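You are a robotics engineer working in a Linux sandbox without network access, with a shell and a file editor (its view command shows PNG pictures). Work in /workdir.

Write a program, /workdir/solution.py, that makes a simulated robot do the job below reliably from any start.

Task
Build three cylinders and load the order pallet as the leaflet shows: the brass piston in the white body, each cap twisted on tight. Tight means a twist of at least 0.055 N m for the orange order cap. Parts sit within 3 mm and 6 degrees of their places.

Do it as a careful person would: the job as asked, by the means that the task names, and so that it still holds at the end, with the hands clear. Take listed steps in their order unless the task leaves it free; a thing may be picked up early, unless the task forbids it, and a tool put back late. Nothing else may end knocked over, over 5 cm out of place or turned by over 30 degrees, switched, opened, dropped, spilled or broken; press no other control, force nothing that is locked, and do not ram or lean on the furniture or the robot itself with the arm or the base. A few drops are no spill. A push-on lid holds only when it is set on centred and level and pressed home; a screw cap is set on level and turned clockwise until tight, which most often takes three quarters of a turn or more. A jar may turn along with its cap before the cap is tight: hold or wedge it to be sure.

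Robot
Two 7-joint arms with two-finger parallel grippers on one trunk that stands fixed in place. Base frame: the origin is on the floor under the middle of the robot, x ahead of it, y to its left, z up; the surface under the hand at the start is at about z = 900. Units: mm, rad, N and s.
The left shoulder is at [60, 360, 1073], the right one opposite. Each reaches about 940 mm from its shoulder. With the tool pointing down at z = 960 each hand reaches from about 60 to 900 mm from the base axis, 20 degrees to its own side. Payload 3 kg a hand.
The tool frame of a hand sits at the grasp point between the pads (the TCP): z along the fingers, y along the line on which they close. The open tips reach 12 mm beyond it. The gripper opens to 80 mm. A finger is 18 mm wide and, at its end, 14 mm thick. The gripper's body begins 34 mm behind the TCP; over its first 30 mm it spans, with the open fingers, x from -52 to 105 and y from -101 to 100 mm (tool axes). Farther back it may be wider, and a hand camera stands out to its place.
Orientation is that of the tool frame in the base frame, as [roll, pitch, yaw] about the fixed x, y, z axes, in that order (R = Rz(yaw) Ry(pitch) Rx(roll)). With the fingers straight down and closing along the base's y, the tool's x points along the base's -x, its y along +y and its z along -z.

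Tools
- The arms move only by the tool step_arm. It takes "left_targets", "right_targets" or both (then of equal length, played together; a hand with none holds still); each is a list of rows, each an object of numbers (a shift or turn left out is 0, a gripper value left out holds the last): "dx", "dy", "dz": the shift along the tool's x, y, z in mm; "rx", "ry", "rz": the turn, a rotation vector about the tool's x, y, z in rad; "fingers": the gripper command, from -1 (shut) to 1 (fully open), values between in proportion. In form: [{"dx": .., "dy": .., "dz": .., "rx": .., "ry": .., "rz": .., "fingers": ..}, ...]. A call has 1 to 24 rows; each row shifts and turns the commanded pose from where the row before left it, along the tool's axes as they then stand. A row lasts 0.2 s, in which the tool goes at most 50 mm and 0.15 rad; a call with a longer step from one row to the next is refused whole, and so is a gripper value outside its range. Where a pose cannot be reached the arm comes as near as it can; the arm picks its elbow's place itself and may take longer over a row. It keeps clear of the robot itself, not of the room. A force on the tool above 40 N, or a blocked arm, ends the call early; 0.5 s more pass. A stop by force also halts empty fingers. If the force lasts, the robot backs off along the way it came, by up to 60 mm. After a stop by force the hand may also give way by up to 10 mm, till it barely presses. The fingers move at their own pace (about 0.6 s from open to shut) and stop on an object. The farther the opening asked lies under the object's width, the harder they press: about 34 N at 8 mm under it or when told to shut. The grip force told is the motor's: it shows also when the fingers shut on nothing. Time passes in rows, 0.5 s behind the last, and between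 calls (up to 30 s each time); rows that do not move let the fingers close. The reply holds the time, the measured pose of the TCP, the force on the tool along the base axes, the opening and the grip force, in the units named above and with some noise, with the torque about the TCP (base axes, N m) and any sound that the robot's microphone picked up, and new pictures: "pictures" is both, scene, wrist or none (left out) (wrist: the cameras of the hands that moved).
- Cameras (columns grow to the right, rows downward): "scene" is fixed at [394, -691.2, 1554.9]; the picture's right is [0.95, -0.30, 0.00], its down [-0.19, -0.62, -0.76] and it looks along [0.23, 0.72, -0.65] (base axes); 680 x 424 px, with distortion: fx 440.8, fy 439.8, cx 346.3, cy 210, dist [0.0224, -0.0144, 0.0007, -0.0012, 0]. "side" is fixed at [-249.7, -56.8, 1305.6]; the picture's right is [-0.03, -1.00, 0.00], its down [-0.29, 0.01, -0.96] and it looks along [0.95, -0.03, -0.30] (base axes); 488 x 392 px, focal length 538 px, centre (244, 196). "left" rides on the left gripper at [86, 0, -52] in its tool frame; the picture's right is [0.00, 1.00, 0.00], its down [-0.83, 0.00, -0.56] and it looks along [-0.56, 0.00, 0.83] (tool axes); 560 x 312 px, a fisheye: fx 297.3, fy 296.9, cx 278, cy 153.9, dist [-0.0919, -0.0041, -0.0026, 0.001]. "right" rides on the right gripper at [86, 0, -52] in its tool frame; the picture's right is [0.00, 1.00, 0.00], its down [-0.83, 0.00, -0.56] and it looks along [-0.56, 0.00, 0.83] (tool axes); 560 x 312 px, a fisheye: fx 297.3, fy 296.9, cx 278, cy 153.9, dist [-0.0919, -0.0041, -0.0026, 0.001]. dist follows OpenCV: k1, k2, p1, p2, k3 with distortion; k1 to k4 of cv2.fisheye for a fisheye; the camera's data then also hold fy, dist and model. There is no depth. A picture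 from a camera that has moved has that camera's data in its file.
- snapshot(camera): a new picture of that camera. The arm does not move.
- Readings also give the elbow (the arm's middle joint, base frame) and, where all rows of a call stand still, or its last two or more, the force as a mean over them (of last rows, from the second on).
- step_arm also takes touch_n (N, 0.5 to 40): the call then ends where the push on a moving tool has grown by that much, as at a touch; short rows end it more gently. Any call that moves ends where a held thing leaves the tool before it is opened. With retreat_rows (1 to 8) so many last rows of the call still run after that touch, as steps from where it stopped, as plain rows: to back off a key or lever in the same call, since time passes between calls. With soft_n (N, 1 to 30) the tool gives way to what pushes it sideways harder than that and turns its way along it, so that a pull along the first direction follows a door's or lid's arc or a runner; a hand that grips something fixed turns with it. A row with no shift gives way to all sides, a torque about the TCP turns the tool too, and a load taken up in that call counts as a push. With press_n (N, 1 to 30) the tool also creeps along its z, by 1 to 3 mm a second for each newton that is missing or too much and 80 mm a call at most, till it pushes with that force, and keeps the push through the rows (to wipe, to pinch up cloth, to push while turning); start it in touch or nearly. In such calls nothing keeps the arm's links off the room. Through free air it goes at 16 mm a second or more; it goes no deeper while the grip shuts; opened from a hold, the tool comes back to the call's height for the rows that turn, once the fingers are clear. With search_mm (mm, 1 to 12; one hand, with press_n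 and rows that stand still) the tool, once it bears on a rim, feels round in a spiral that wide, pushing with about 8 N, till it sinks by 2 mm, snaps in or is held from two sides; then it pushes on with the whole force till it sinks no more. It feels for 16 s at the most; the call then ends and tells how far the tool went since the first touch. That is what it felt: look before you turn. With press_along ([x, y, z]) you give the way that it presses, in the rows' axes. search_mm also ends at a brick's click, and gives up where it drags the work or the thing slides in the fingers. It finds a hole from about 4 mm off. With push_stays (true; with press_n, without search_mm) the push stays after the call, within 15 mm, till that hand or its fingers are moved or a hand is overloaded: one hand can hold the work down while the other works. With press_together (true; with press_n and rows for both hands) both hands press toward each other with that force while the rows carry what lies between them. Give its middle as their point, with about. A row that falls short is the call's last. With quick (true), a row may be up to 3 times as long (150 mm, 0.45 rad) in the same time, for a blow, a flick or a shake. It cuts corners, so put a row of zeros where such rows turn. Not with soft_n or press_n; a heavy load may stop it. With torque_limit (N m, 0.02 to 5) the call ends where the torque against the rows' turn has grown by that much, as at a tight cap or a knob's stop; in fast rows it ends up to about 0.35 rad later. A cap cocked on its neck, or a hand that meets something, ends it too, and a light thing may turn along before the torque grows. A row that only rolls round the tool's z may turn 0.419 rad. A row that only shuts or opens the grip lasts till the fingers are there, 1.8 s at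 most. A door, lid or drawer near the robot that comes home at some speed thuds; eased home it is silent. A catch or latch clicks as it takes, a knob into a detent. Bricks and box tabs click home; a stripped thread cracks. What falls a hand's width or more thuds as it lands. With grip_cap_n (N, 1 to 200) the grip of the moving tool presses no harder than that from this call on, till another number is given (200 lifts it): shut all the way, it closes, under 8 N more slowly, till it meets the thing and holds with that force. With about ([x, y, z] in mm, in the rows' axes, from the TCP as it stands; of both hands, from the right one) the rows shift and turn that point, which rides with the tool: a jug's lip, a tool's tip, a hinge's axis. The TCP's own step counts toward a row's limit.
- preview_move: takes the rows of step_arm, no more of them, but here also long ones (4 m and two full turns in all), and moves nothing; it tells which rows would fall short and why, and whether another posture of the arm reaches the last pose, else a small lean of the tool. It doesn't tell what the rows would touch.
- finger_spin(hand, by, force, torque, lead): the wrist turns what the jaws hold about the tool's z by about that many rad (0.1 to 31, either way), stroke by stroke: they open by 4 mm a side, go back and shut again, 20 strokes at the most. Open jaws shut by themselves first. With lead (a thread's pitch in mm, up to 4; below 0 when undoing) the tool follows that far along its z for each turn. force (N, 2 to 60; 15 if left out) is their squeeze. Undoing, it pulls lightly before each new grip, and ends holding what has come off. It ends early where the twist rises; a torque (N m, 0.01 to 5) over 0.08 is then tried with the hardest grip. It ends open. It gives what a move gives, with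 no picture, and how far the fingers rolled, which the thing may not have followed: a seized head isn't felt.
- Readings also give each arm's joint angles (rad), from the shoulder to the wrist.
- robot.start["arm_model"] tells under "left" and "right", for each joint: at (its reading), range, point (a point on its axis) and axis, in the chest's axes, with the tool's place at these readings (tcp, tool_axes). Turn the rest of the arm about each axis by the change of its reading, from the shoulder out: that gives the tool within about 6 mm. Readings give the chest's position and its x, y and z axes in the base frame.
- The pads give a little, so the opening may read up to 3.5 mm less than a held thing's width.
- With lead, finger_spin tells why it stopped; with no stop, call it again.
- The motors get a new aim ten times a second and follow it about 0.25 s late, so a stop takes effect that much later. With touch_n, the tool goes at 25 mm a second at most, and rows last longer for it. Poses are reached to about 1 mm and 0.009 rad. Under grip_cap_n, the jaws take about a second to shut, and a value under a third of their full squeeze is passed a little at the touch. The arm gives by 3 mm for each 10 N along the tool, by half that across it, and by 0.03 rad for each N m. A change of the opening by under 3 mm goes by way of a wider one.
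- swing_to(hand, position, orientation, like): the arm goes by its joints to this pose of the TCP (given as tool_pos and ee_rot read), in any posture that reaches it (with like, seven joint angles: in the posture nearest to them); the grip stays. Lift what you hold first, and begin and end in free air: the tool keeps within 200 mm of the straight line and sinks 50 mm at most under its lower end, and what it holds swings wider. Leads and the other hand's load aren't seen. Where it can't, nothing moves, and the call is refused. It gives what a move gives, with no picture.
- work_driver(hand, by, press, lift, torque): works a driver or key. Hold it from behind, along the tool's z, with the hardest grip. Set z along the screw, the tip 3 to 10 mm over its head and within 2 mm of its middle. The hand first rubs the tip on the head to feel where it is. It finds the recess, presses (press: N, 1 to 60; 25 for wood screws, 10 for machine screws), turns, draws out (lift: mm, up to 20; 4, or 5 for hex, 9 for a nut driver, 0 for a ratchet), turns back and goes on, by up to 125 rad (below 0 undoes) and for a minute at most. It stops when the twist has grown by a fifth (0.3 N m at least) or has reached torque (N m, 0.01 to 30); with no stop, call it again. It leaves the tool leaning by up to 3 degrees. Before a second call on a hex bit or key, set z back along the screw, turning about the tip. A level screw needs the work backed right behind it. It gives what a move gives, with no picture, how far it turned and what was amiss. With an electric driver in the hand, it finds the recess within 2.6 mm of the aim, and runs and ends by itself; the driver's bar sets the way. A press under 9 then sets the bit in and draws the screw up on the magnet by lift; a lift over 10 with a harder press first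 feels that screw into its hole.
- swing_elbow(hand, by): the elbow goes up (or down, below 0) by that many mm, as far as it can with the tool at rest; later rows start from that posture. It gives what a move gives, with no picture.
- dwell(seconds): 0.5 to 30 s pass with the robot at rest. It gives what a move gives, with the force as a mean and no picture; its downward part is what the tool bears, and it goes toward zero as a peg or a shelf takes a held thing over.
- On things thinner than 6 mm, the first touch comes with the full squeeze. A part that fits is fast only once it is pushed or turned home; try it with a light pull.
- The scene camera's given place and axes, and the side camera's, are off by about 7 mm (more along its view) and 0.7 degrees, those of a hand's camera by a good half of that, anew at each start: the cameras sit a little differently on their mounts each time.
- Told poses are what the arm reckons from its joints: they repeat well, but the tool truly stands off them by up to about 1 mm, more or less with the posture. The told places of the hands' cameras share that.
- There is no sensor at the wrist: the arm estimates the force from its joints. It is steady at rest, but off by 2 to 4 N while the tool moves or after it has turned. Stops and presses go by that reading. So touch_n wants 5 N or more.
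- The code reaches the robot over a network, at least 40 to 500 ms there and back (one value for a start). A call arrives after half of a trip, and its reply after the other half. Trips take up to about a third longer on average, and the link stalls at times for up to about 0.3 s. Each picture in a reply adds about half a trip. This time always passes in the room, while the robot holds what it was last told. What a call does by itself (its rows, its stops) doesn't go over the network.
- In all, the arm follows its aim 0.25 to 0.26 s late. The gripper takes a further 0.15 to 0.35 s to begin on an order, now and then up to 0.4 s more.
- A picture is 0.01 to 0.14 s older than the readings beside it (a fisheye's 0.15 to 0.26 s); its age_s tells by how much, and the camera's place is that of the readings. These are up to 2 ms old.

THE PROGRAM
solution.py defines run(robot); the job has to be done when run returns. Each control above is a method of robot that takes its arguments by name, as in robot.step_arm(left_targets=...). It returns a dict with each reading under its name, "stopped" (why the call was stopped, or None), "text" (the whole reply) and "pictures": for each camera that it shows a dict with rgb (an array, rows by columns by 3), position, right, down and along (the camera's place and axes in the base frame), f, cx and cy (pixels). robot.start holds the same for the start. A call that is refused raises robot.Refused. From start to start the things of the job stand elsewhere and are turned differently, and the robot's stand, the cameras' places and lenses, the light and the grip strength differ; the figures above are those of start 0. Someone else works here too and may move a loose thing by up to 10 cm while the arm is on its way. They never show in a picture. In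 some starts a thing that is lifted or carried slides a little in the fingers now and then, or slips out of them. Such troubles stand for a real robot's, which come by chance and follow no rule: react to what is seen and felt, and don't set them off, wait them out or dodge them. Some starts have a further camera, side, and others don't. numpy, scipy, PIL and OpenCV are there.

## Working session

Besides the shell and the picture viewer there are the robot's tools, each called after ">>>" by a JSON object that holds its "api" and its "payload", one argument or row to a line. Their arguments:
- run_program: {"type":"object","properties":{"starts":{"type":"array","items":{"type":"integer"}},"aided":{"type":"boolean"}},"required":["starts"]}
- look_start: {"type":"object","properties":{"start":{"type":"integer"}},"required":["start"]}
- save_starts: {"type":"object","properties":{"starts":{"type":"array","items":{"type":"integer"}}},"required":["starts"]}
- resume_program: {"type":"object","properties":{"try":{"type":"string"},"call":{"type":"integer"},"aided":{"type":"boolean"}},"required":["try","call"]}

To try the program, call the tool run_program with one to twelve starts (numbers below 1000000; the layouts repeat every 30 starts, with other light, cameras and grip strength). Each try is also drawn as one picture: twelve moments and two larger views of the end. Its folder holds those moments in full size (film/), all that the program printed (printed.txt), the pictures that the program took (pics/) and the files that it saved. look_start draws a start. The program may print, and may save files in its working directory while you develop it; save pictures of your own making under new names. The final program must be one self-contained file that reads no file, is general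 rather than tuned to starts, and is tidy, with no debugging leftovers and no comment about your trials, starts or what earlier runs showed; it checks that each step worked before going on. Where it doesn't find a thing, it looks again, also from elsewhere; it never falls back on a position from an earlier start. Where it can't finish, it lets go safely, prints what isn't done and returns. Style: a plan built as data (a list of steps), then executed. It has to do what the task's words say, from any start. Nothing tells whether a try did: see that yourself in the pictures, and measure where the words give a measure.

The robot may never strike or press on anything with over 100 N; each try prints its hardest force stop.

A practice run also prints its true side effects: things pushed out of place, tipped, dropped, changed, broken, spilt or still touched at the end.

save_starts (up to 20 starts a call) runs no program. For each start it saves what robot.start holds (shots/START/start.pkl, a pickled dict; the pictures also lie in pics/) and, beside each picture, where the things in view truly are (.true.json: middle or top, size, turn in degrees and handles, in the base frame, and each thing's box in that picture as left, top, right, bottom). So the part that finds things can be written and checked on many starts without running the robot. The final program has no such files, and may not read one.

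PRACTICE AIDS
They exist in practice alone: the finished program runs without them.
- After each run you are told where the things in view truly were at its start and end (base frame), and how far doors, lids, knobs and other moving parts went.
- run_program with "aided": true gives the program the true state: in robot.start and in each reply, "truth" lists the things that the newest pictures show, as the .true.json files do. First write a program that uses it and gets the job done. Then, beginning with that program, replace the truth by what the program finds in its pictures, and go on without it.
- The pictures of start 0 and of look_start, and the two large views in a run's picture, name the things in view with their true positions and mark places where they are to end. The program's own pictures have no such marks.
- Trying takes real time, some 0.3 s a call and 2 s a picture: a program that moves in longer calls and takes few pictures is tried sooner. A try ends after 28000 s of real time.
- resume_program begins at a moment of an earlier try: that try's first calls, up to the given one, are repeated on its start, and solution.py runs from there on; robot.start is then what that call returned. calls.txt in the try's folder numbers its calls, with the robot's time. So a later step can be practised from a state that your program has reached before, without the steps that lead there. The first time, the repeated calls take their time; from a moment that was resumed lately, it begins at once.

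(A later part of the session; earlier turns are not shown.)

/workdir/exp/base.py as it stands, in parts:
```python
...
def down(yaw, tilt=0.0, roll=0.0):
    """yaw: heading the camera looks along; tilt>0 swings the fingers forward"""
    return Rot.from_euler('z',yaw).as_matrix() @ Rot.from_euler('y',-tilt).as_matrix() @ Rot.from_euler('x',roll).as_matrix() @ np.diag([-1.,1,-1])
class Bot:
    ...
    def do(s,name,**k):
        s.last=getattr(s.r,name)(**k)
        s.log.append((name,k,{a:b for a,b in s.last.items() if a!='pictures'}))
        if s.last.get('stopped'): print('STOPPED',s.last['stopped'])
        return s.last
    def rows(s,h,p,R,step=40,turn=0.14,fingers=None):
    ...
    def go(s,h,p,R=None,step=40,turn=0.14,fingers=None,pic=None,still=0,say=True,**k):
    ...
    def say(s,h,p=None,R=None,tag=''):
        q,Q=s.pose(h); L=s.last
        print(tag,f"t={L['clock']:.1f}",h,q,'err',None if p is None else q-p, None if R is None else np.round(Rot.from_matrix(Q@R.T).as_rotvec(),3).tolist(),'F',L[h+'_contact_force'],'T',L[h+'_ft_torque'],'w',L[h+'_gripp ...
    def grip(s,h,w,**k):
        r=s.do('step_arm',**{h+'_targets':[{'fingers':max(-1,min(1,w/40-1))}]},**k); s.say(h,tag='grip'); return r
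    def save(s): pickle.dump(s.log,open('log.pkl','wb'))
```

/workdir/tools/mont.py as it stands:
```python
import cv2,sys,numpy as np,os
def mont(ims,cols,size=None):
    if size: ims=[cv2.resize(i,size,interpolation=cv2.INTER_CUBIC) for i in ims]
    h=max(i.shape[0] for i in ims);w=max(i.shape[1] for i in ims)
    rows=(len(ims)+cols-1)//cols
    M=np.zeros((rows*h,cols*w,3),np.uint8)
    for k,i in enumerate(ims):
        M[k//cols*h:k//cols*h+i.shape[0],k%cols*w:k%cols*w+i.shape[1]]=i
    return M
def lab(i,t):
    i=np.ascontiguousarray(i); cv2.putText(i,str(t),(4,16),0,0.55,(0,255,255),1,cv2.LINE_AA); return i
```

View /tmp/a.png

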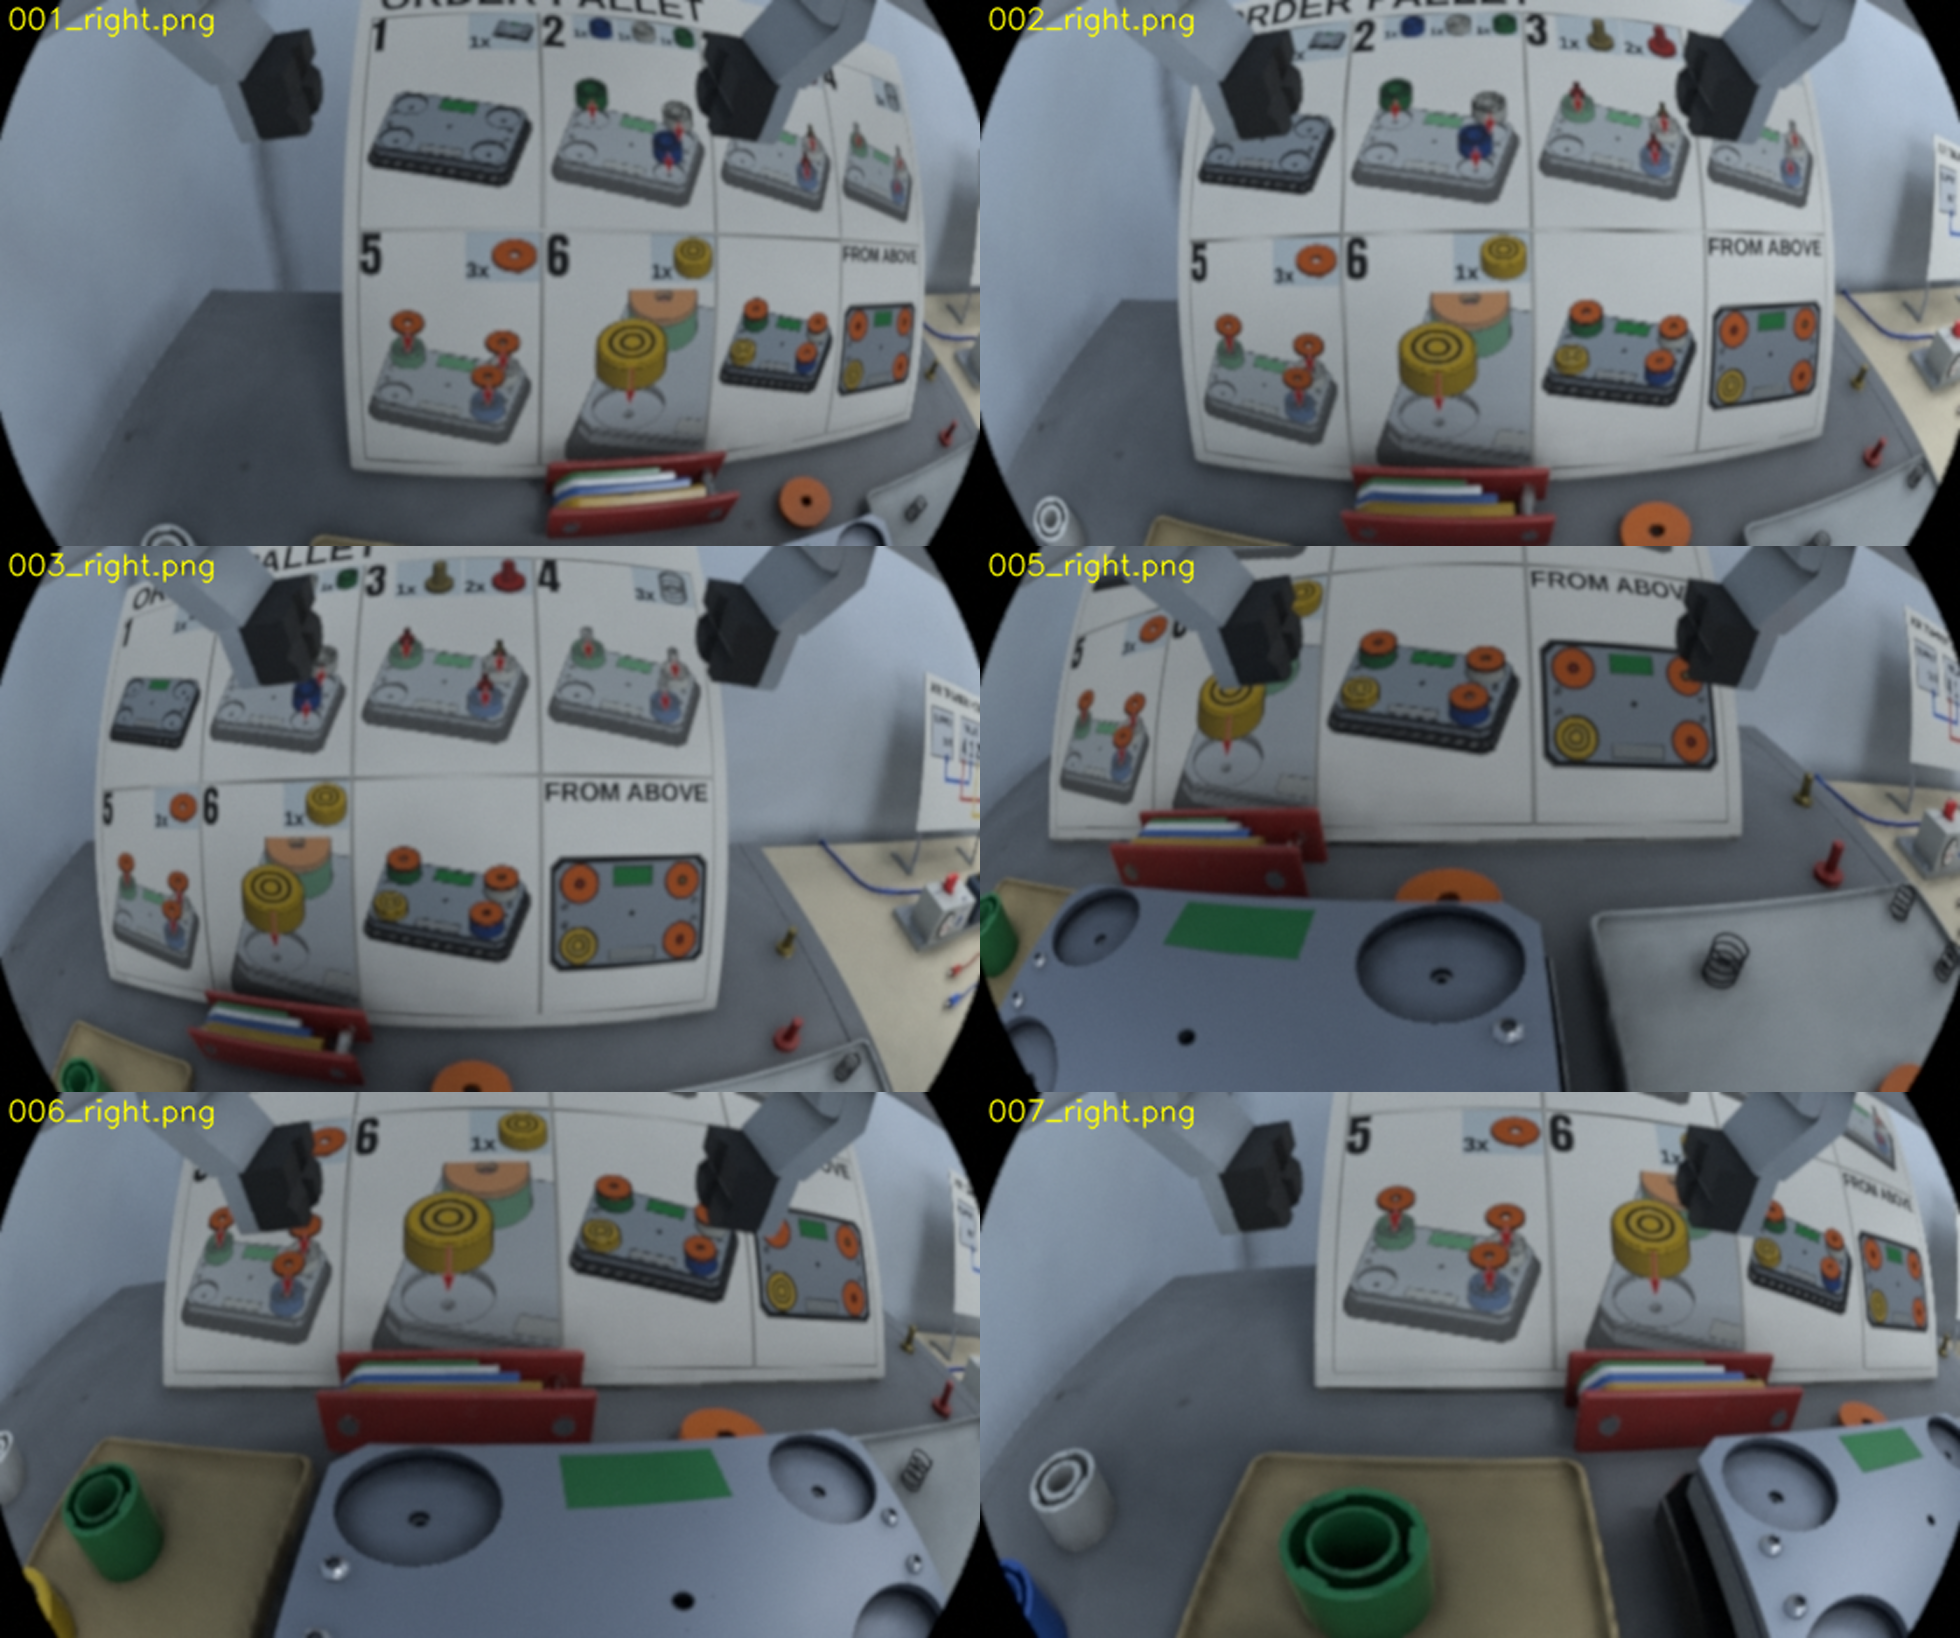

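View /tmp/b.png

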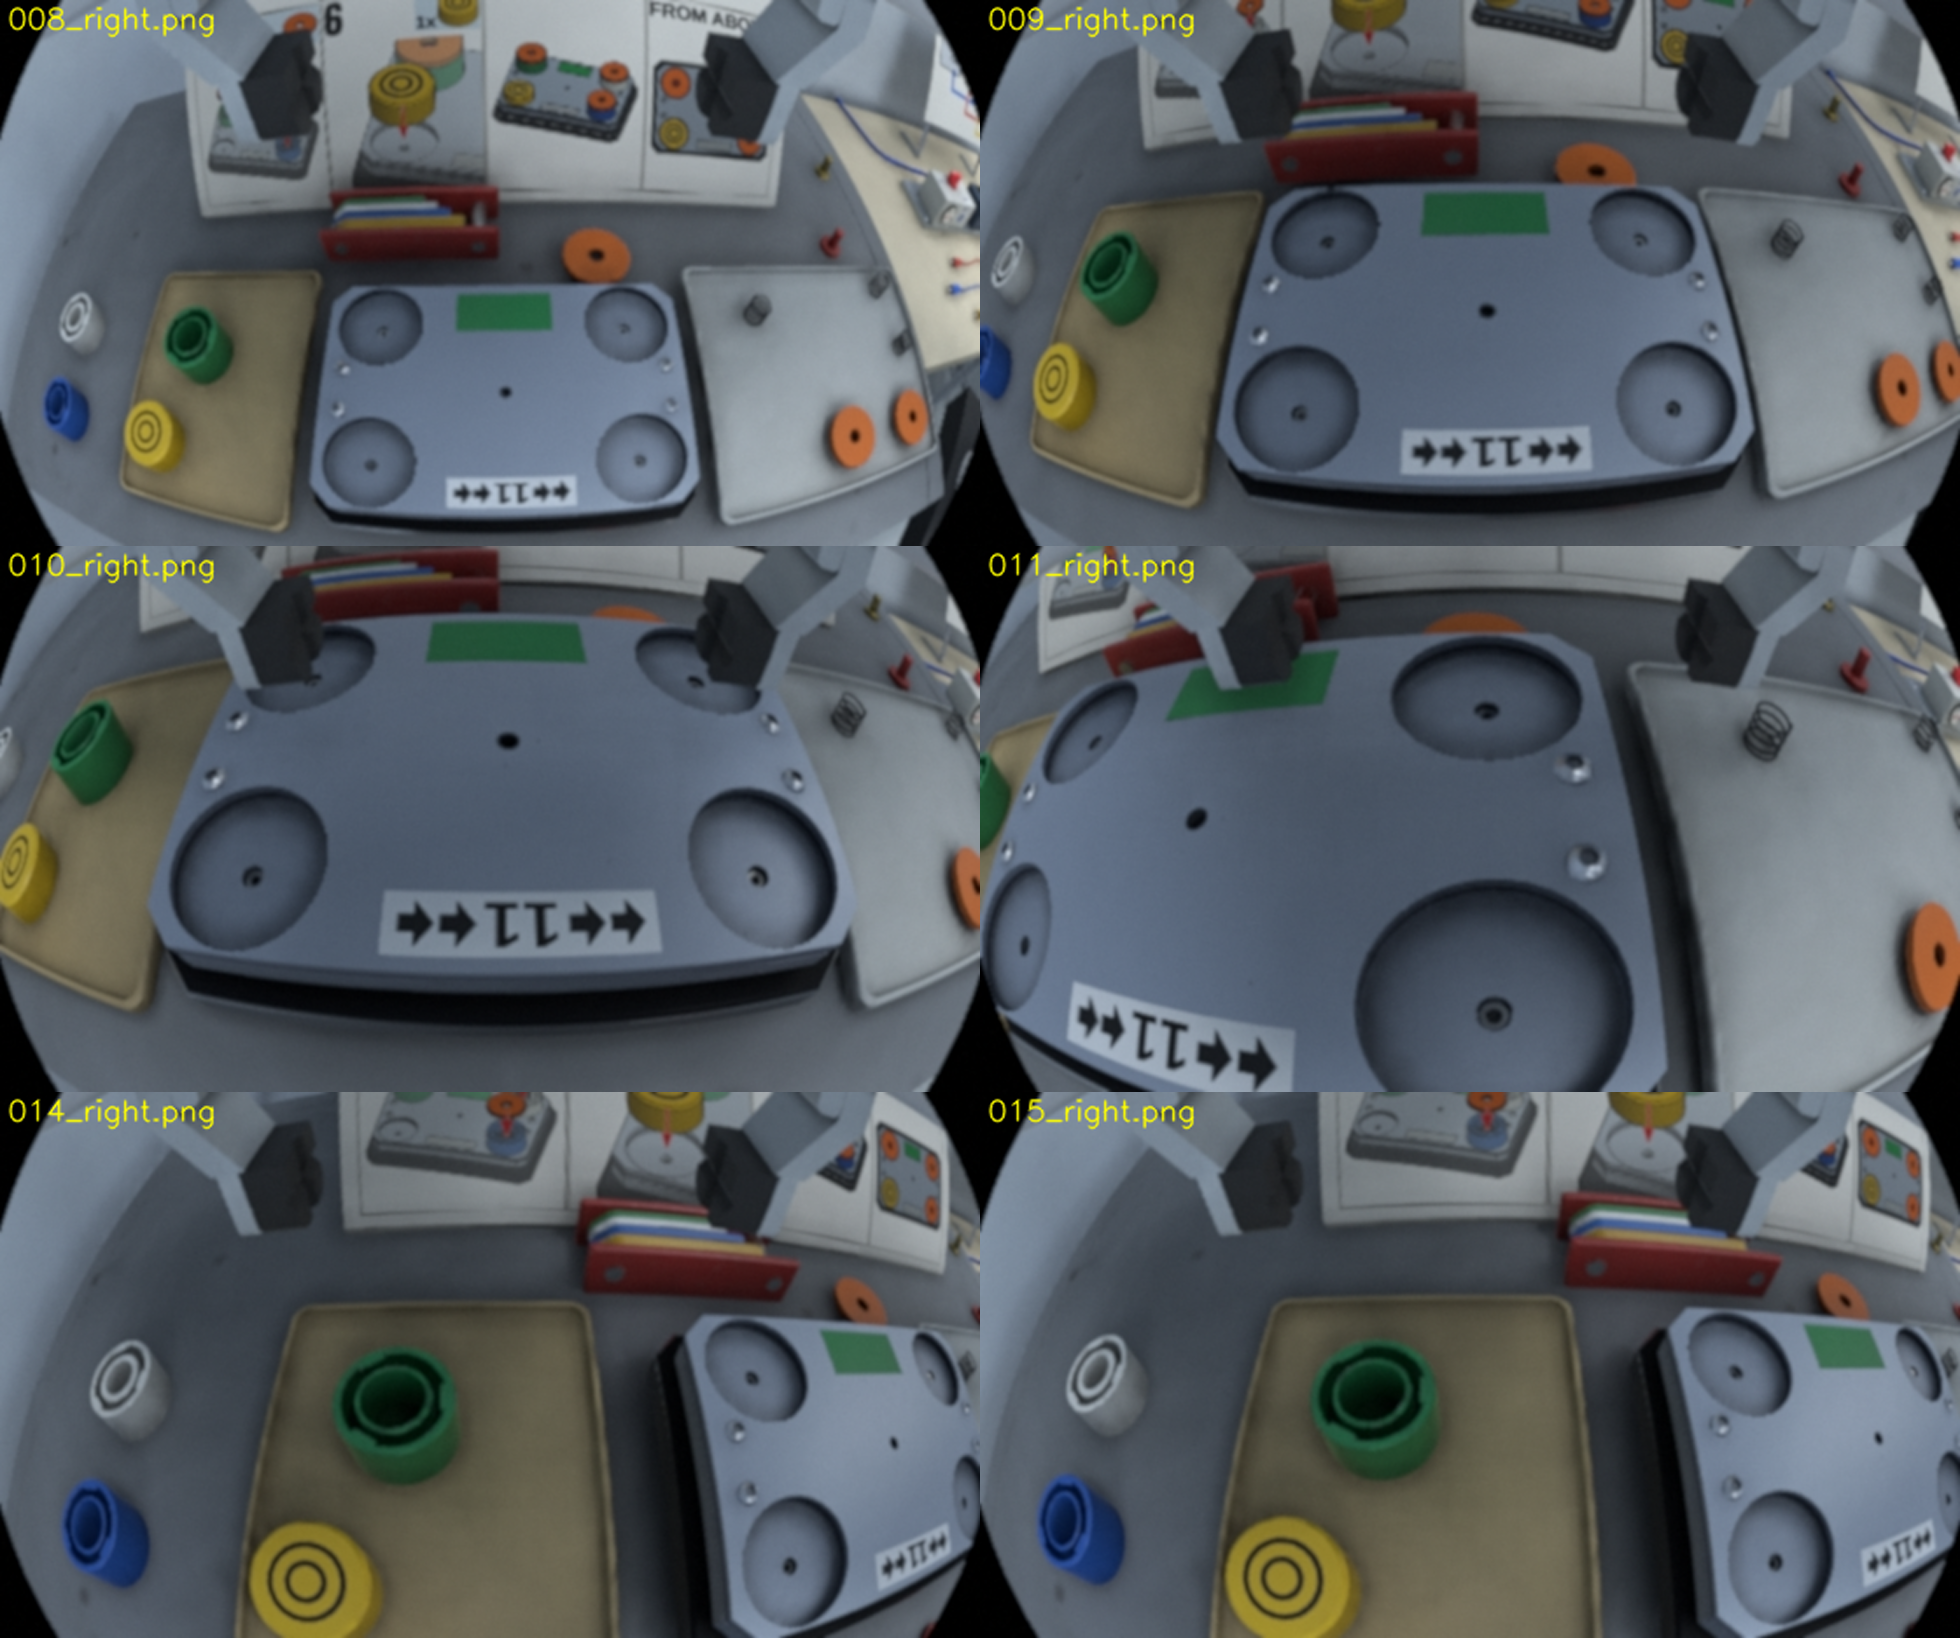

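```bash
cd /workdir; python3 -c "
import sys,glob;sys.path.insert(0,'tools')
from mont import *
d='runs/004_start0/pics/'
ims=[lab(cv2.resize(cv2.imread(d+f+'.png')[::-1,::-1][40:220,170:390],None,fx=2.5,fy=2.5,interpolation=cv2.INTER_CUBIC),f) for f in ('019_right','022_right','026_right','033_right','021_right','025_right')]
cv2.imwrite('/tmp/a.png',mont(ims,3))
ims=[lab(cv2.imread(d+f+'.png')[::-1,::-1],f) for f in ('037_left','039_left','041_left','042_right')]
cv2.imwrite('/tmp/b.png',mont(ims,2,(980,546)))
"
```

```text
(no output)
```

View /tmp/a.png

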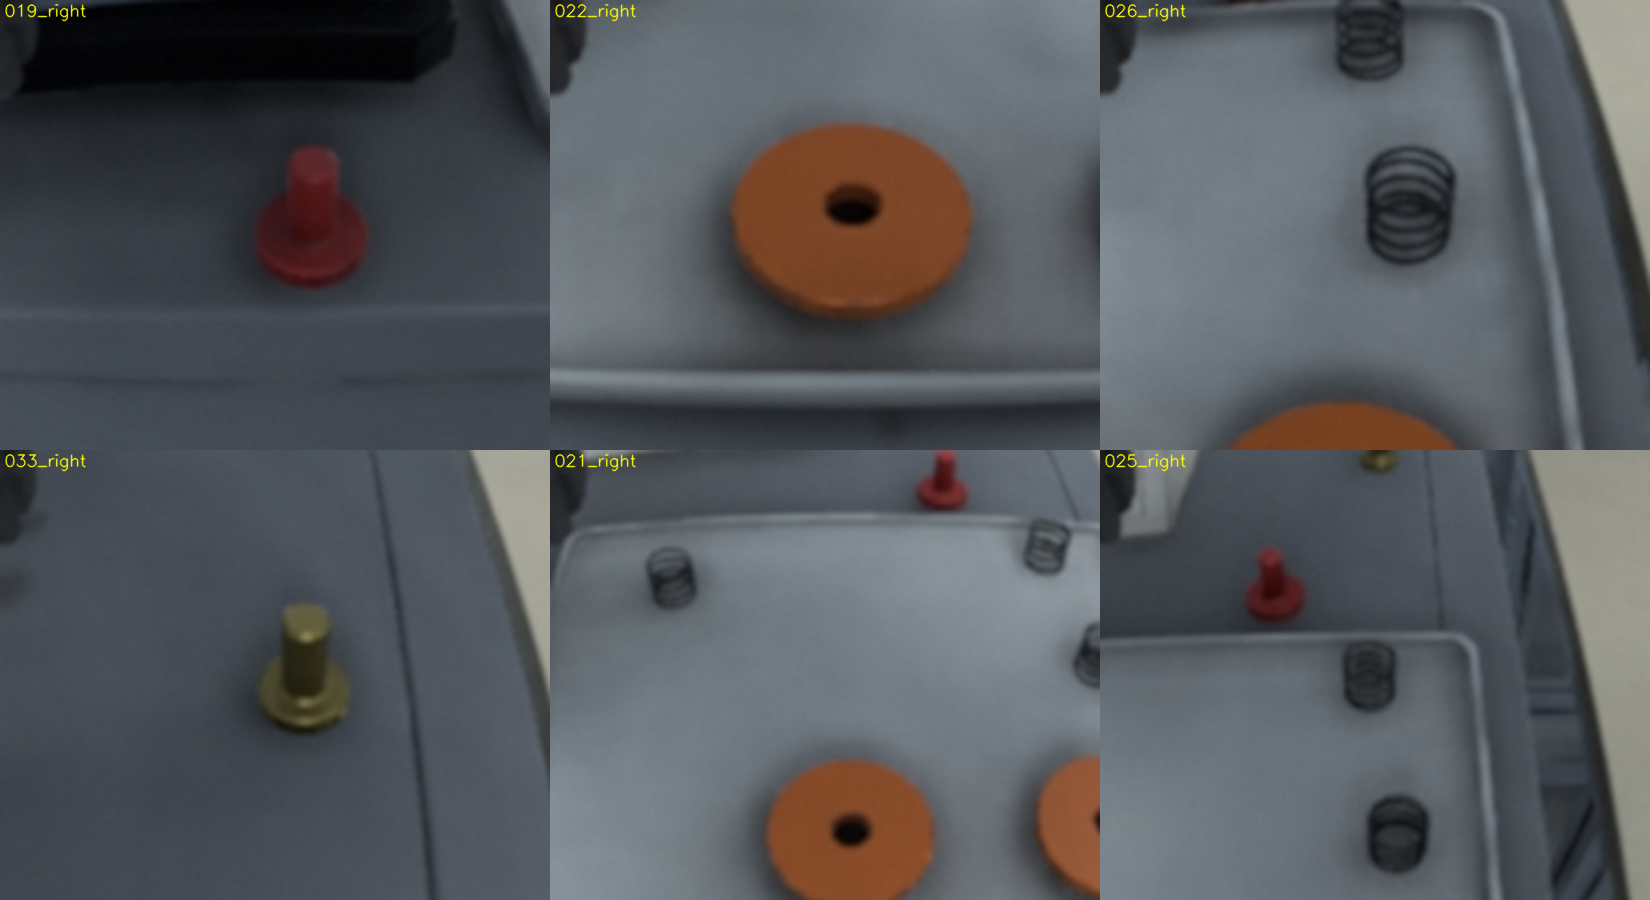

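View /tmp/b.png

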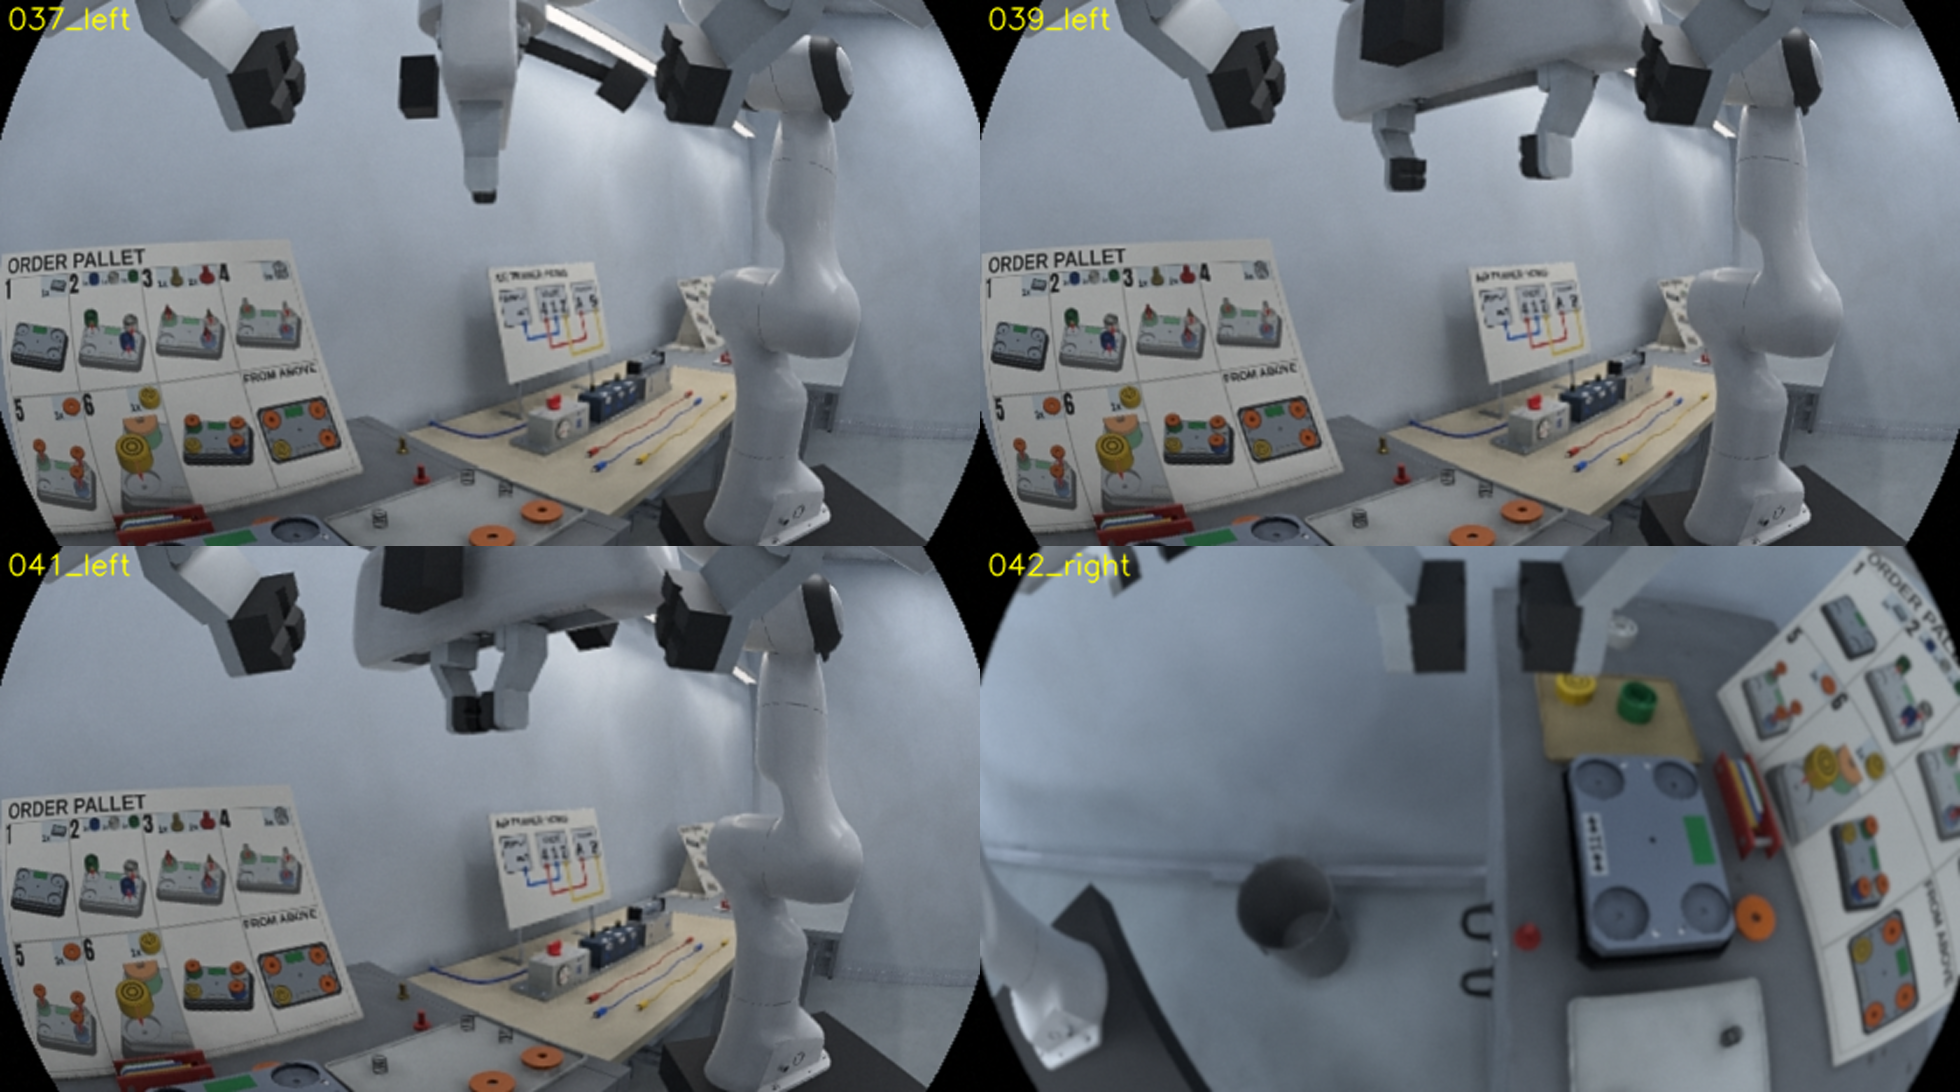

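```bash
cd /workdir; cat > tools/cam.py <<'E'
import json,numpy as np,cv2,math
from scipy.spatial.transform import Rotation as Rot
np.set_printoptions(precision=2, suppress=True,linewidth=160)
def load(f):
    f=f[:-4] if f.endswith('.png') else f
    d=json.load(open(f+'.json')); d['rgb']=cv2.imread(f+'.png')[...,::-1].copy(); return d
def axes(d):
    R=np.array([d['right'],d['down'],d['along']],float).T
    U,_,V=np.linalg.svd(R); return U@V
def projc(d,q):
    r=np.hypot(q[...,0],q[...,1])+1e-12
    if d.get('model')=='fisheye':
        t=np.arctan2(r,q[...,2]);k=d['dist'];t2=t*t
        s=t*(1+t2*(k[0]+t2*(k[1]+t2*(k[2]+t2*k[3]))))/r
        x,y=q[...,0]*s,q[...,1]*s
    else:
        x,y=q[...,0]/q[...,2],q[...,1]/q[...,2]
        if 'dist' in d:
            k1,k2,p1,p2,k3=d['dist'];r2=x*x+y*y;s=1+r2*(k1+r2*(k2+r2*k3))
            x,y=x*s+2*p1*x*y+p2*(r2+2*x*x),y*s+p1*(r2+2*y*y)+2*p2*x*y
    return np.stack([d['f']*x+d['cx'],d.get('fy',d['f'])*y+d['cy']],-1)
def proj(d,P,corr=None):
    R=axes(d);c=np.array(d['position'],float)
    if corr is not None:
        c=c+R@corr[:3]; R=R@Rot.from_rotvec(corr[3:6]).as_matrix()
    return projc(d,(np.asarray(P,float)-c)@R)
def ortho(d,O,eu,ev,nu,nv,res,corr=None):
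    """rows along -eu, columns along -ev"""
    U=(nu/2-np.arange(nu))*res;V=(nv/2-np.arange(nv))*res
    P=np.asarray(O,float)+U[:,None,None]*np.asarray(eu)+V[None,:,None]*np.asarray(ev)
    px=proj(d,P,corr).astype(np.float32)
    return cv2.remap(d['rgb'],px[...,0],px[...,1],cv2.INTER_CUBIC)
E
python3 -c "
import sys;sys.path.insert(0,'tools')
from cam import *; from mont import *
a=math.radians(-45);u=np.array([math.cos(a),math.sin(a),0]);v=np.array([-u[1],u[0],0])
ims=[]
for n in ('008','009'):
    d=load(f'runs/004_start0/pics/{n}_right')
    o=ortho(d,[618,-30,939],u,v,700,1000,0.2)[...,::-1].copy()
    o=np.clip(o*1.5,0,255).astype(np.uint8)
    for k in range(-6,7): cv2.line(o,(0,350+k*50),(12,350+k*50),(0,255,255)); cv2.putText(o,str(-k*10),(14,354+k*50),0,.4,(0,255,255))
    for k in range(-9,10): cv2.line(o,(500+k*50,0),(500+k*50,12),(0,255,255)); cv2.putText(o,str(-k*10),(490+k*50,25),0,.4,(0,255,255))
    ims.append(o)
cv2.imwrite('/tmp/a.png',mont(ims,2))
"
```

```text
(no output)
```

View /tmp/a.png

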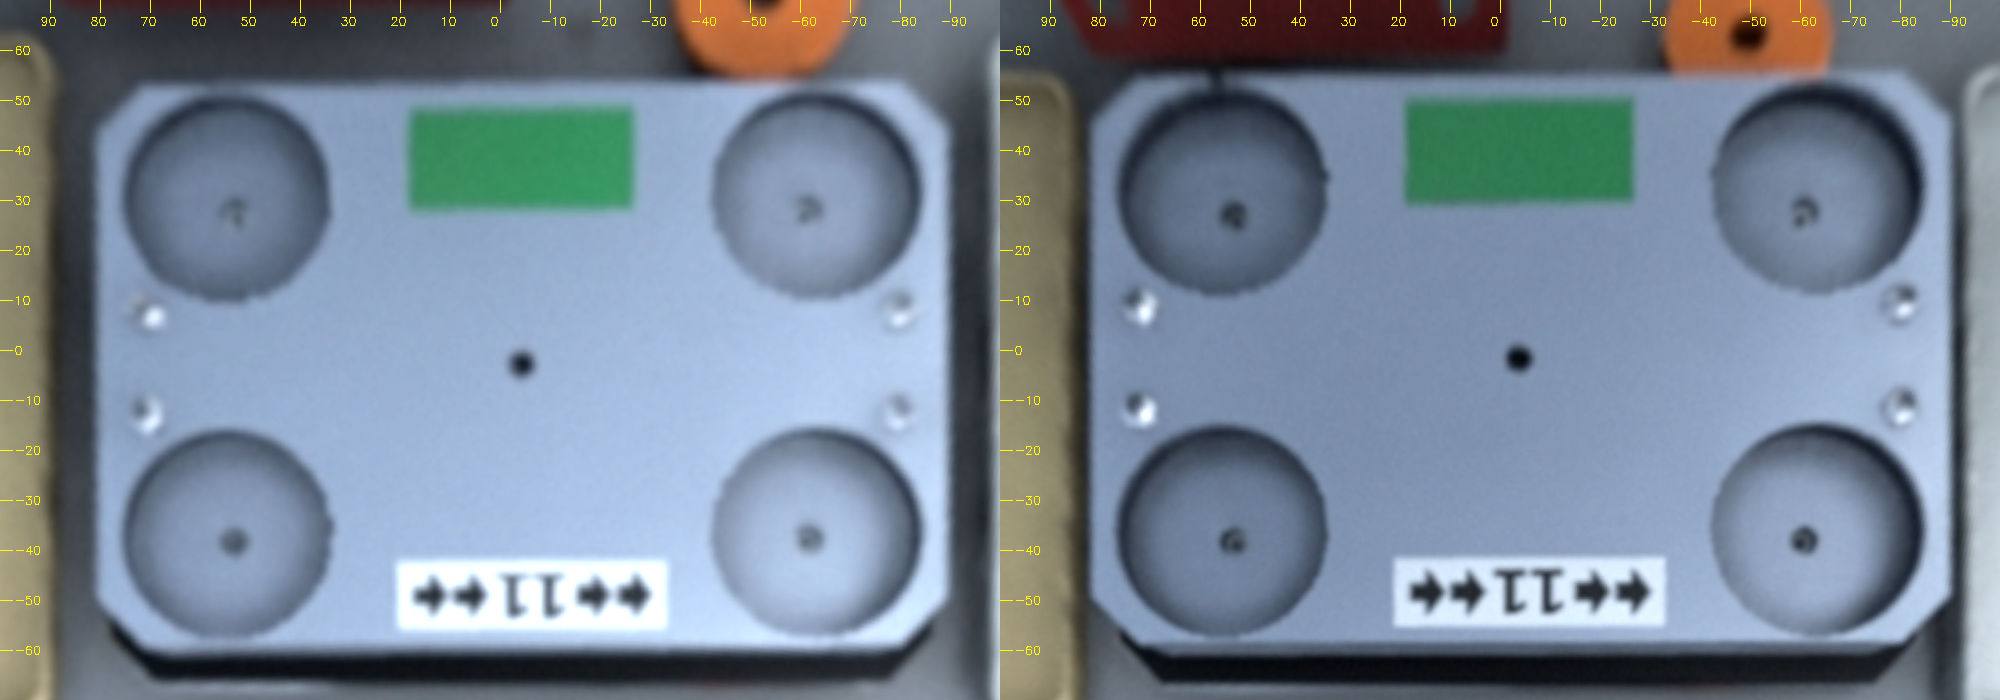

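```bash
cd /workdir; cat > exp/e2.py <<'E'
def run(robot):
    b=Bot(robot)
    P=np.array([618.,-30,0]); a=math.radians(-45)
    u=np.array([math.cos(a),math.sin(a),0]);v=np.array([-u[1],u[0],0]);z=np.array([0,0,1.])
    W=lambda U,V,Z:P+u*U+v*V+z*Z
    h='right'
    r=robot.preview_move(right_targets=b.rows(h,[764,73,1020],down(a),1e9,1e9)); print({k:v for k,v in r.items() if k!='pictures'})
    r=robot.preview_move(right_targets=b.rows(h,[600,0,1020],down(a),1e9,1e9)); print({k:v for k,v in r.items() if k!='pictures'})
    r=robot.preview_move(right_targets=[{'rz':2.0},{'rz':-2.0},{'rz':-4.0}]); print({k:v for k,v in r.items() if k!='pictures'})
    # finger pictures
    b.go(h,[450,-100,1200],down(0))
    b.go('left',[450,60,1150],down(-math.pi/2,1.2),pic='wrist',still=2)
    b.go(h,[450,-100,1200],down(math.radians(90)),still=2); b.do('snapshot',camera='left')
    b.go(h,[450,-200,1200],down(math.radians(90)),still=2); b.do('snapshot',camera='left')
    b.go(h,[450,-100,1200],down(math.radians(90)))
    b.go(h,[450,-20,1125],down(math.radians(90)),still=2) if False else None
    b.go('left',[450,330,1230],down(0))
    b.go(h,W(0,0,1100),down(a))
    print('calibration views')
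    for h,yaws in (('right',(-45,0,45,80,-80)),('left',(-45,0,45,-90,-120))):
        b.go(h,W(-30,0,1100),down(a))
        for y in yaws:
            y=math.radians(y); f=np.array([math.cos(y),math.sin(y),0])
            b.go(h,W(0,0,1040)+f*10,down(y),pic='wrist',still=2)
            b.go(h,W(0,0,1000)+f*25,down(y),pic='wrist',still=2)
        b.go(h,W(0,0,1040),down(a),pic='wrist',still=2)
        b.go(h,W(-30,0,1030),down(a,0.35),pic='wrist',still=2)
        b.go(h,W(0,0,1030),down(a,-0.3),pic='wrist',still=2)
        b.go(h,W(0,0,1030),down(a,0,0.3),pic='wrist',still=2)
        b.go(h,W(0,0,1030),down(a,0,-0.3),pic='wrist',still=2)
        if h=='right':
            print('accuracy')
            T=W(0,20,1000)
            b.go(h,T,down(a))
            for i in range(3): b.do('step_arm',right_targets=[{}]); b.say(h,T,down(a),'zero')
            for i in range(4): b.go(h,T,down(a))
            for i in range(6): b.do('step_arm',right_targets=[{'dx':0.3}]); b.say(h,T,down(a),'dx.3')
            for i in range(4): b.do('step_arm',right_targets=[{'dz':3}]); b.say(h,T,down(a),'dz3')
            print('touch')
            b.grip(h,0)
            for (U,V,Z) in ((0,20,960),(-34,-59,960),(-20,-170,930)):
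                b.go(h,W(U,V,1000),down(a)); b.go(h,W(U,V,Z),down(a))
                r=b.go(h,W(U,V,Z-25),down(a),step=2,touch_n=6)
                print(r['text'][:400] if U==0 else '')
                b.do('dwell',seconds=0.6); b.say(h,tag='dwell')
                b.go(h,W(U,V,1000),down(a))
            b.grip(h,80)
            b.go(h,[400,-350,1200],down(0))
    b.save()
E
cat exp/base.py exp/e2.py > solution.py
```

```text
(no output)
```

>>> {"api": "run_program", "payload": {
  "starts": [0],
  "aided": true
}}

```text
start 0: the program crashed; ended at 9 s after 7 calls; force stops 0; side effects: none; picture: runs/005_start0/film.png
truly, at the start (base frame, mm): green order body middle [764.0, 73.0, 916.0], turned 47.0 degrees; red order piston middle [512.0, -4.0, 910.0], turned -92.0 degrees; black order spring middle [433.0, -243.0, 911.0], turned -142.0 degrees; white order body middle [865.0, 160.0, 911.0], turned 42.0 degrees; brass order piston middle [557.0, -362.0, 910.0], turned 174.0 degrees; black order spring middle [472.0, -273.0, 911.0], turned 51.0 degrees; blue order body middle [810.0, 203.0, 912.0], turned -99.0 degrees; red order piston middle [523.0, -280.0, 910.0], turned 92.0 degrees; black order spring middle [549.0, -175.0, 911.0], turned -14.0 degrees; data carrier middle [738.0, 132.0, 913.0], turned -135.0 degrees; orange order cap middle [647.0, -137.0, 904.0], turned -141.0 degrees; orange order cap middle [447.0, -150.0, 908.0], turned 45.0 degrees; orange order cap middle [400.0, -197.0, 908.0], turned 45.0 degrees; order parts tray middle [479.0, -183.0, 904.0], turned -135.0 degrees; order pallet middle [618.0, -30.0, 920.0], turned 135.0 degrees; order leaflet middle [794.0, -192.0, 1033.0], turned -135.0 degrees
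truly, at the end (base frame, mm): green order body middle [764.0, 73.0, 916.0], turned 47.0 degrees; red order piston middle [512.0, -4.0, 910.0], turned -92.0 degrees; black order spring middle [433.0, -243.0, 911.0], turned -142.0 degrees; white order body middle [865.0, 160.0, 911.0], turned 42.0 degrees; brass order piston middle [557.0, -362.0, 910.0], turned 174.0 degrees; black order spring middle [472.0, -273.0, 911.0], turned 51.0 degrees; blue order body middle [810.0, 203.0, 912.0], turned -99.0 degrees; red order piston middle [523.0, -280.0, 910.0], turned 92.0 degrees; black order spring middle [549.0, -175.0, 911.0], turned -14.0 degrees; data carrier middle [738.0, 132.0, 913.0], turned -135.0 degrees; orange order cap middle [647.0, -137.0, 904.0], turned -141.0 degrees; orange order cap middle [447.0, -150.0, 908.0], turned 45.0 degrees; orange order cap middle [400.0, -197.0, 908.0], turned 45.0 degrees; order pallet middle [618.0, -30.0, 920.0], turned 135.0 degrees; order parts tray middle [479.0, -183.0, 904.0], turned -135.0 degrees; order body tray middle [744.0, 82.0, 904.0], turned -135.0 degrees
0, 'tilt': 0, 'foot_top_z': [900.0, 921.0]}, {'name': 'black order spring', 'centre': [549.0, -175.0, 911.0], 'size': [15.0, 15.0, 14.0], 'yaw': -14.0, 'tilt': 0, 'foot_top_z': [904.0, 918.0]}, {'name': 'data carrier', 'centre': [738.0, 132.0, 913.0], 'size': [40.0, 40.0, 18.0], 'yaw': -135.0, 'tilt': 0, 'foot_top_z': [904.0, 922.0]}, {'name': 'orange order cap', 'centre': [647.0, -137.0, 904.0], 'size': [40.0, 40.0, 8.0], 'yaw': -141.0, 'tilt': 0, 'foot_top_z': [900.0, 908.0]}, {'name': 'orange order cap', 'centre': [447.0, -150.0, 908.0], 'size': [40.0, 40.0, 8.0], 'yaw': 45.0, 'tilt': 0, 'foot_top_z': [904.0, 912.0]}, {'name': 'orange order cap', 'centre':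 [400.0, -197.0, 908.0], 'size': [40.0, 40.0, 8.0], 'yaw': 45.0, 'tilt': 0, 'foot_top_z': [904.0, 912.0]}, {'name': 'order parts tray', 'centre': [479.0, -183.0, 904.0], 'size': [200.0, 156.0, 9.0], 'yaw': -135.0, 'tilt': 0, 'foot_top_z': [900.0, 909.0]}, {'name': 'order pallet', 'centre': [618.0, -30.0, 920.0], 'size': [122.0, 176.0, 41.0], 'yaw': 135.0, 'tilt': 0, 'foot_top_z': [900.0, 941.0]}, {'name': 'order leaflet', 'centre': [794.0, -192.0, 1033.0], 'size': [420.0, 193.0, 265.0], 'yaw': -135.0, 'tilt': 0, 'foot_top_z': [900.0, 1165.0]}]}
 t=1.4 right [ 450.  -100.4 1199.8] err [ 0.  -0.4 -0.2] [-0.002, -0.002, 0.001] F [-0.8, 0.6, 1.7] T [-0.07, -0.03, 0.11] w 80.1 g 0.1
 t=5.1 left [ 449.4   60.3 1149.9] err [-0.6  0.3 -0.1] [0.003, 0.001, -0.003] F [-2.7, 3.9, -0.9] T [-0.83, 0.13, 0.12] w 80.1 g 0.1
 t=8.5 right [ 450.  -100.  1200.2] err [0.  0.  0.2] [-0.002, 0.002, 0.002] F [-1.8, 0.1, 2.5] T [-0.07, 0.1, 0.22] w 80.1 g 0.1
Traceback (most recent call last):
  File "solution.py", line 60, in run
    b.go(h,[450,-200,1200],down(math.radians(90)),still=2); b.do('snapshot',camera='left')
    ~~~~^^^^^^^^^^^^^^^^^^^^^^^^^^^^^^^^^^^^^^^^^^^^^^^^^^
  File "solution.py", line 32, in go
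    rows=s.rows(h,p,R,step,turn,fingers)+[{}]*still
         ~~~~~~^^^^^^^^^^^^^^^^^^^^^^^^^
  File "solution.py", line 19, in rows
    p0,R0=s.pose(h); p=np.array(p,float)
          ~~~~~~^^^
  File "solution.py", line 12, in pose
    return np.array(s.last[h+'_tool_pos'],float), Rot.from_euler('xyz',s.last[h+'_ee_rot']).as_matrix()
                    ~~~~~~^^^^^^^^^^^^^^^
KeyError: 'right_tool_pos'
```

```bash
cd /workdir; ls runs; cut -c1-900 runs/005*/printed.txt | grep -v "^left_\|^right_\|^chest" | head -90; ls runs/005*/pics/*.png | xargs -n1 basename | tr '\n' ' '
```

```text
003_start16
004_start0
005_start0
{'stopped': None, 'text': 'right hand would fall short: row 1 (row 1: the arm is stretched; short by 47.0 mm and 0.087 rad; no clear posture reaches the last pose from here; it does with the tool turned by [0.367, -0.367, 0.0] rad about the base axes)', 'right hand would fall short': 'row 1 (row 1: the arm is stretched; short by 47.0 mm and 0.087 rad; no clear posture reaches the last pose from here; it does with the tool turned by [0.367, -0.367, 0.0] rad about the base axes)', 'truth': [{'name': 'green order body', 'centre': [764.0, 73.0, 916.0], 'size': [40.0, 40.0, 25.0], 'yaw': 47.0, 'tilt': 0, 'foot_top_z': [904.0, 929.0]}, {'name': 'red order piston', 'centre': [512.0, -4.0, 910.0], 'size': [20.0, 20.0, 21.0], 'yaw': -92.0, 'tilt': 0, 'foot_top_z': [900.0, 921.0]}, {'name': 'black order spring', 'centre': [433.0, -243.0, 911.0], 'size': [15.0, 15.0, 14.0], 'yaw': -142.0, 'tilt': 0
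{'stopped': None, 'text': 'every row is in reach', 'every row is in reach': '', 'truth': [{'name': 'green order body', 'centre': [764.0, 73.0, 916.0], 'size': [40.0, 40.0, 25.0], 'yaw': 47.0, 'tilt': 0, 'foot_top_z': [904.0, 929.0]}, {'name': 'red order piston', 'centre': [512.0, -4.0, 910.0], 'size': [20.0, 20.0, 21.0], 'yaw': -92.0, 'tilt': 0, 'foot_top_z': [900.0, 921.0]}, {'name': 'black order spring', 'centre': [433.0, -243.0, 911.0], 'size': [15.0, 15.0, 14.0], 'yaw': -142.0, 'tilt': 0, 'foot_top_z': [904.0, 918.0]}, {'name': 'white order body', 'centre': [865.0, 160.0, 911.0], 'size': [40.0, 40.0, 22.0], 'yaw': 42.0, 'tilt': 0, 'foot_top_z': [900.0, 922.0]}, {'name': 'brass order piston', 'centre': [557.0, -362.0, 910.0], 'size': [16.0, 16.0, 21.0], 'yaw': 174.0, 'tilt': 0, 'foot_top_z': [900.0, 921.0]}, {'name': 'black order spring', 'centre': [472.0, -273.0, 911.0], 'size': [15.
{'stopped': None, 'text': 'every row is in reach', 'every row is in reach': '', 'truth': [{'name': 'green order body', 'centre': [764.0, 73.0, 916.0], 'size': [40.0, 40.0, 25.0], 'yaw': 47.0, 'tilt': 0, 'foot_top_z': [904.0, 929.0]}, {'name': 'red order piston', 'centre': [512.0, -4.0, 910.0], 'size': [20.0, 20.0, 21.0], 'yaw': -92.0, 'tilt': 0, 'foot_top_z': [900.0, 921.0]}, {'name': 'black order spring', 'centre': [433.0, -243.0, 911.0], 'size': [15.0, 15.0, 14.0], 'yaw': -142.0, 'tilt': 0, 'foot_top_z': [904.0, 918.0]}, {'name': 'white order body', 'centre': [865.0, 160.0, 911.0], 'size': [40.0, 40.0, 22.0], 'yaw': 42.0, 'tilt': 0, 'foot_top_z': [900.0, 922.0]}, {'name': 'brass order piston', 'centre': [557.0, -362.0, 910.0], 'size': [16.0, 16.0, 21.0], 'yaw': 174.0, 'tilt': 0, 'foot_top_z': [900.0, 921.0]}, {'name': 'black order spring', 'centre': [472.0, -273.0, 911.0], 'size': [15.
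 t=1.4 right [ 450.  -100.4 1199.8] err [ 0.  -0.4 -0.2] [-0.002, -0.002, 0.001] F [-0.8, 0.6, 1.7] T [-0.07, -0.03, 0.11] w 80.1 g 0.1
 t=5.1 left [ 449.4   60.3 1149.9] err [-0.6  0.3 -0.1] [0.003, 0.001, -0.003] F [-2.7, 3.9, -0.9] T [-0.83, 0.13, 0.12] w 80.1 g 0.1
 t=8.5 right [ 450.  -100.  1200.2] err [0.  0.  0.2] [-0.002, 0.002, 0.002] F [-1.8, 0.1, 2.5] T [-0.07, 0.1, 0.22] w 80.1 g 0.1
Traceback (most recent call last):
  File "solution.py", line 60, in run
    b.go(h,[450,-200,1200],down(math.radians(90)),still=2); b.do('snapshot',camera='left')
    ~~~~^^^^^^^^^^^^^^^^^^^^^^^^^^^^^^^^^^^^^^^^^^^^^^^^^^
  File "solution.py", line 32, in go
    rows=s.rows(h,p,R,step,turn,fingers)+[{}]*still
         ~~~~~~^^^^^^^^^^^^^^^^^^^^^^^^^
  File "solution.py", line 19, in rows
    p0,R0=s.pose(h); p=np.array(p,float)
          ~~~~~~^^^
  File "solution.py", line 12, in pose
    return np.array(s.last[h+'_tool_pos'],float), Rot.from_euler('xyz',s.last[h+'_ee_rot']).as_matrix()
                    ~~~~~~^^^^^^^^^^^^^^^
KeyError: 'right_tool_pos'
000_left.png 000_right.png 000_scene.png 000_side.png 005_left.png 008_left.png 
```

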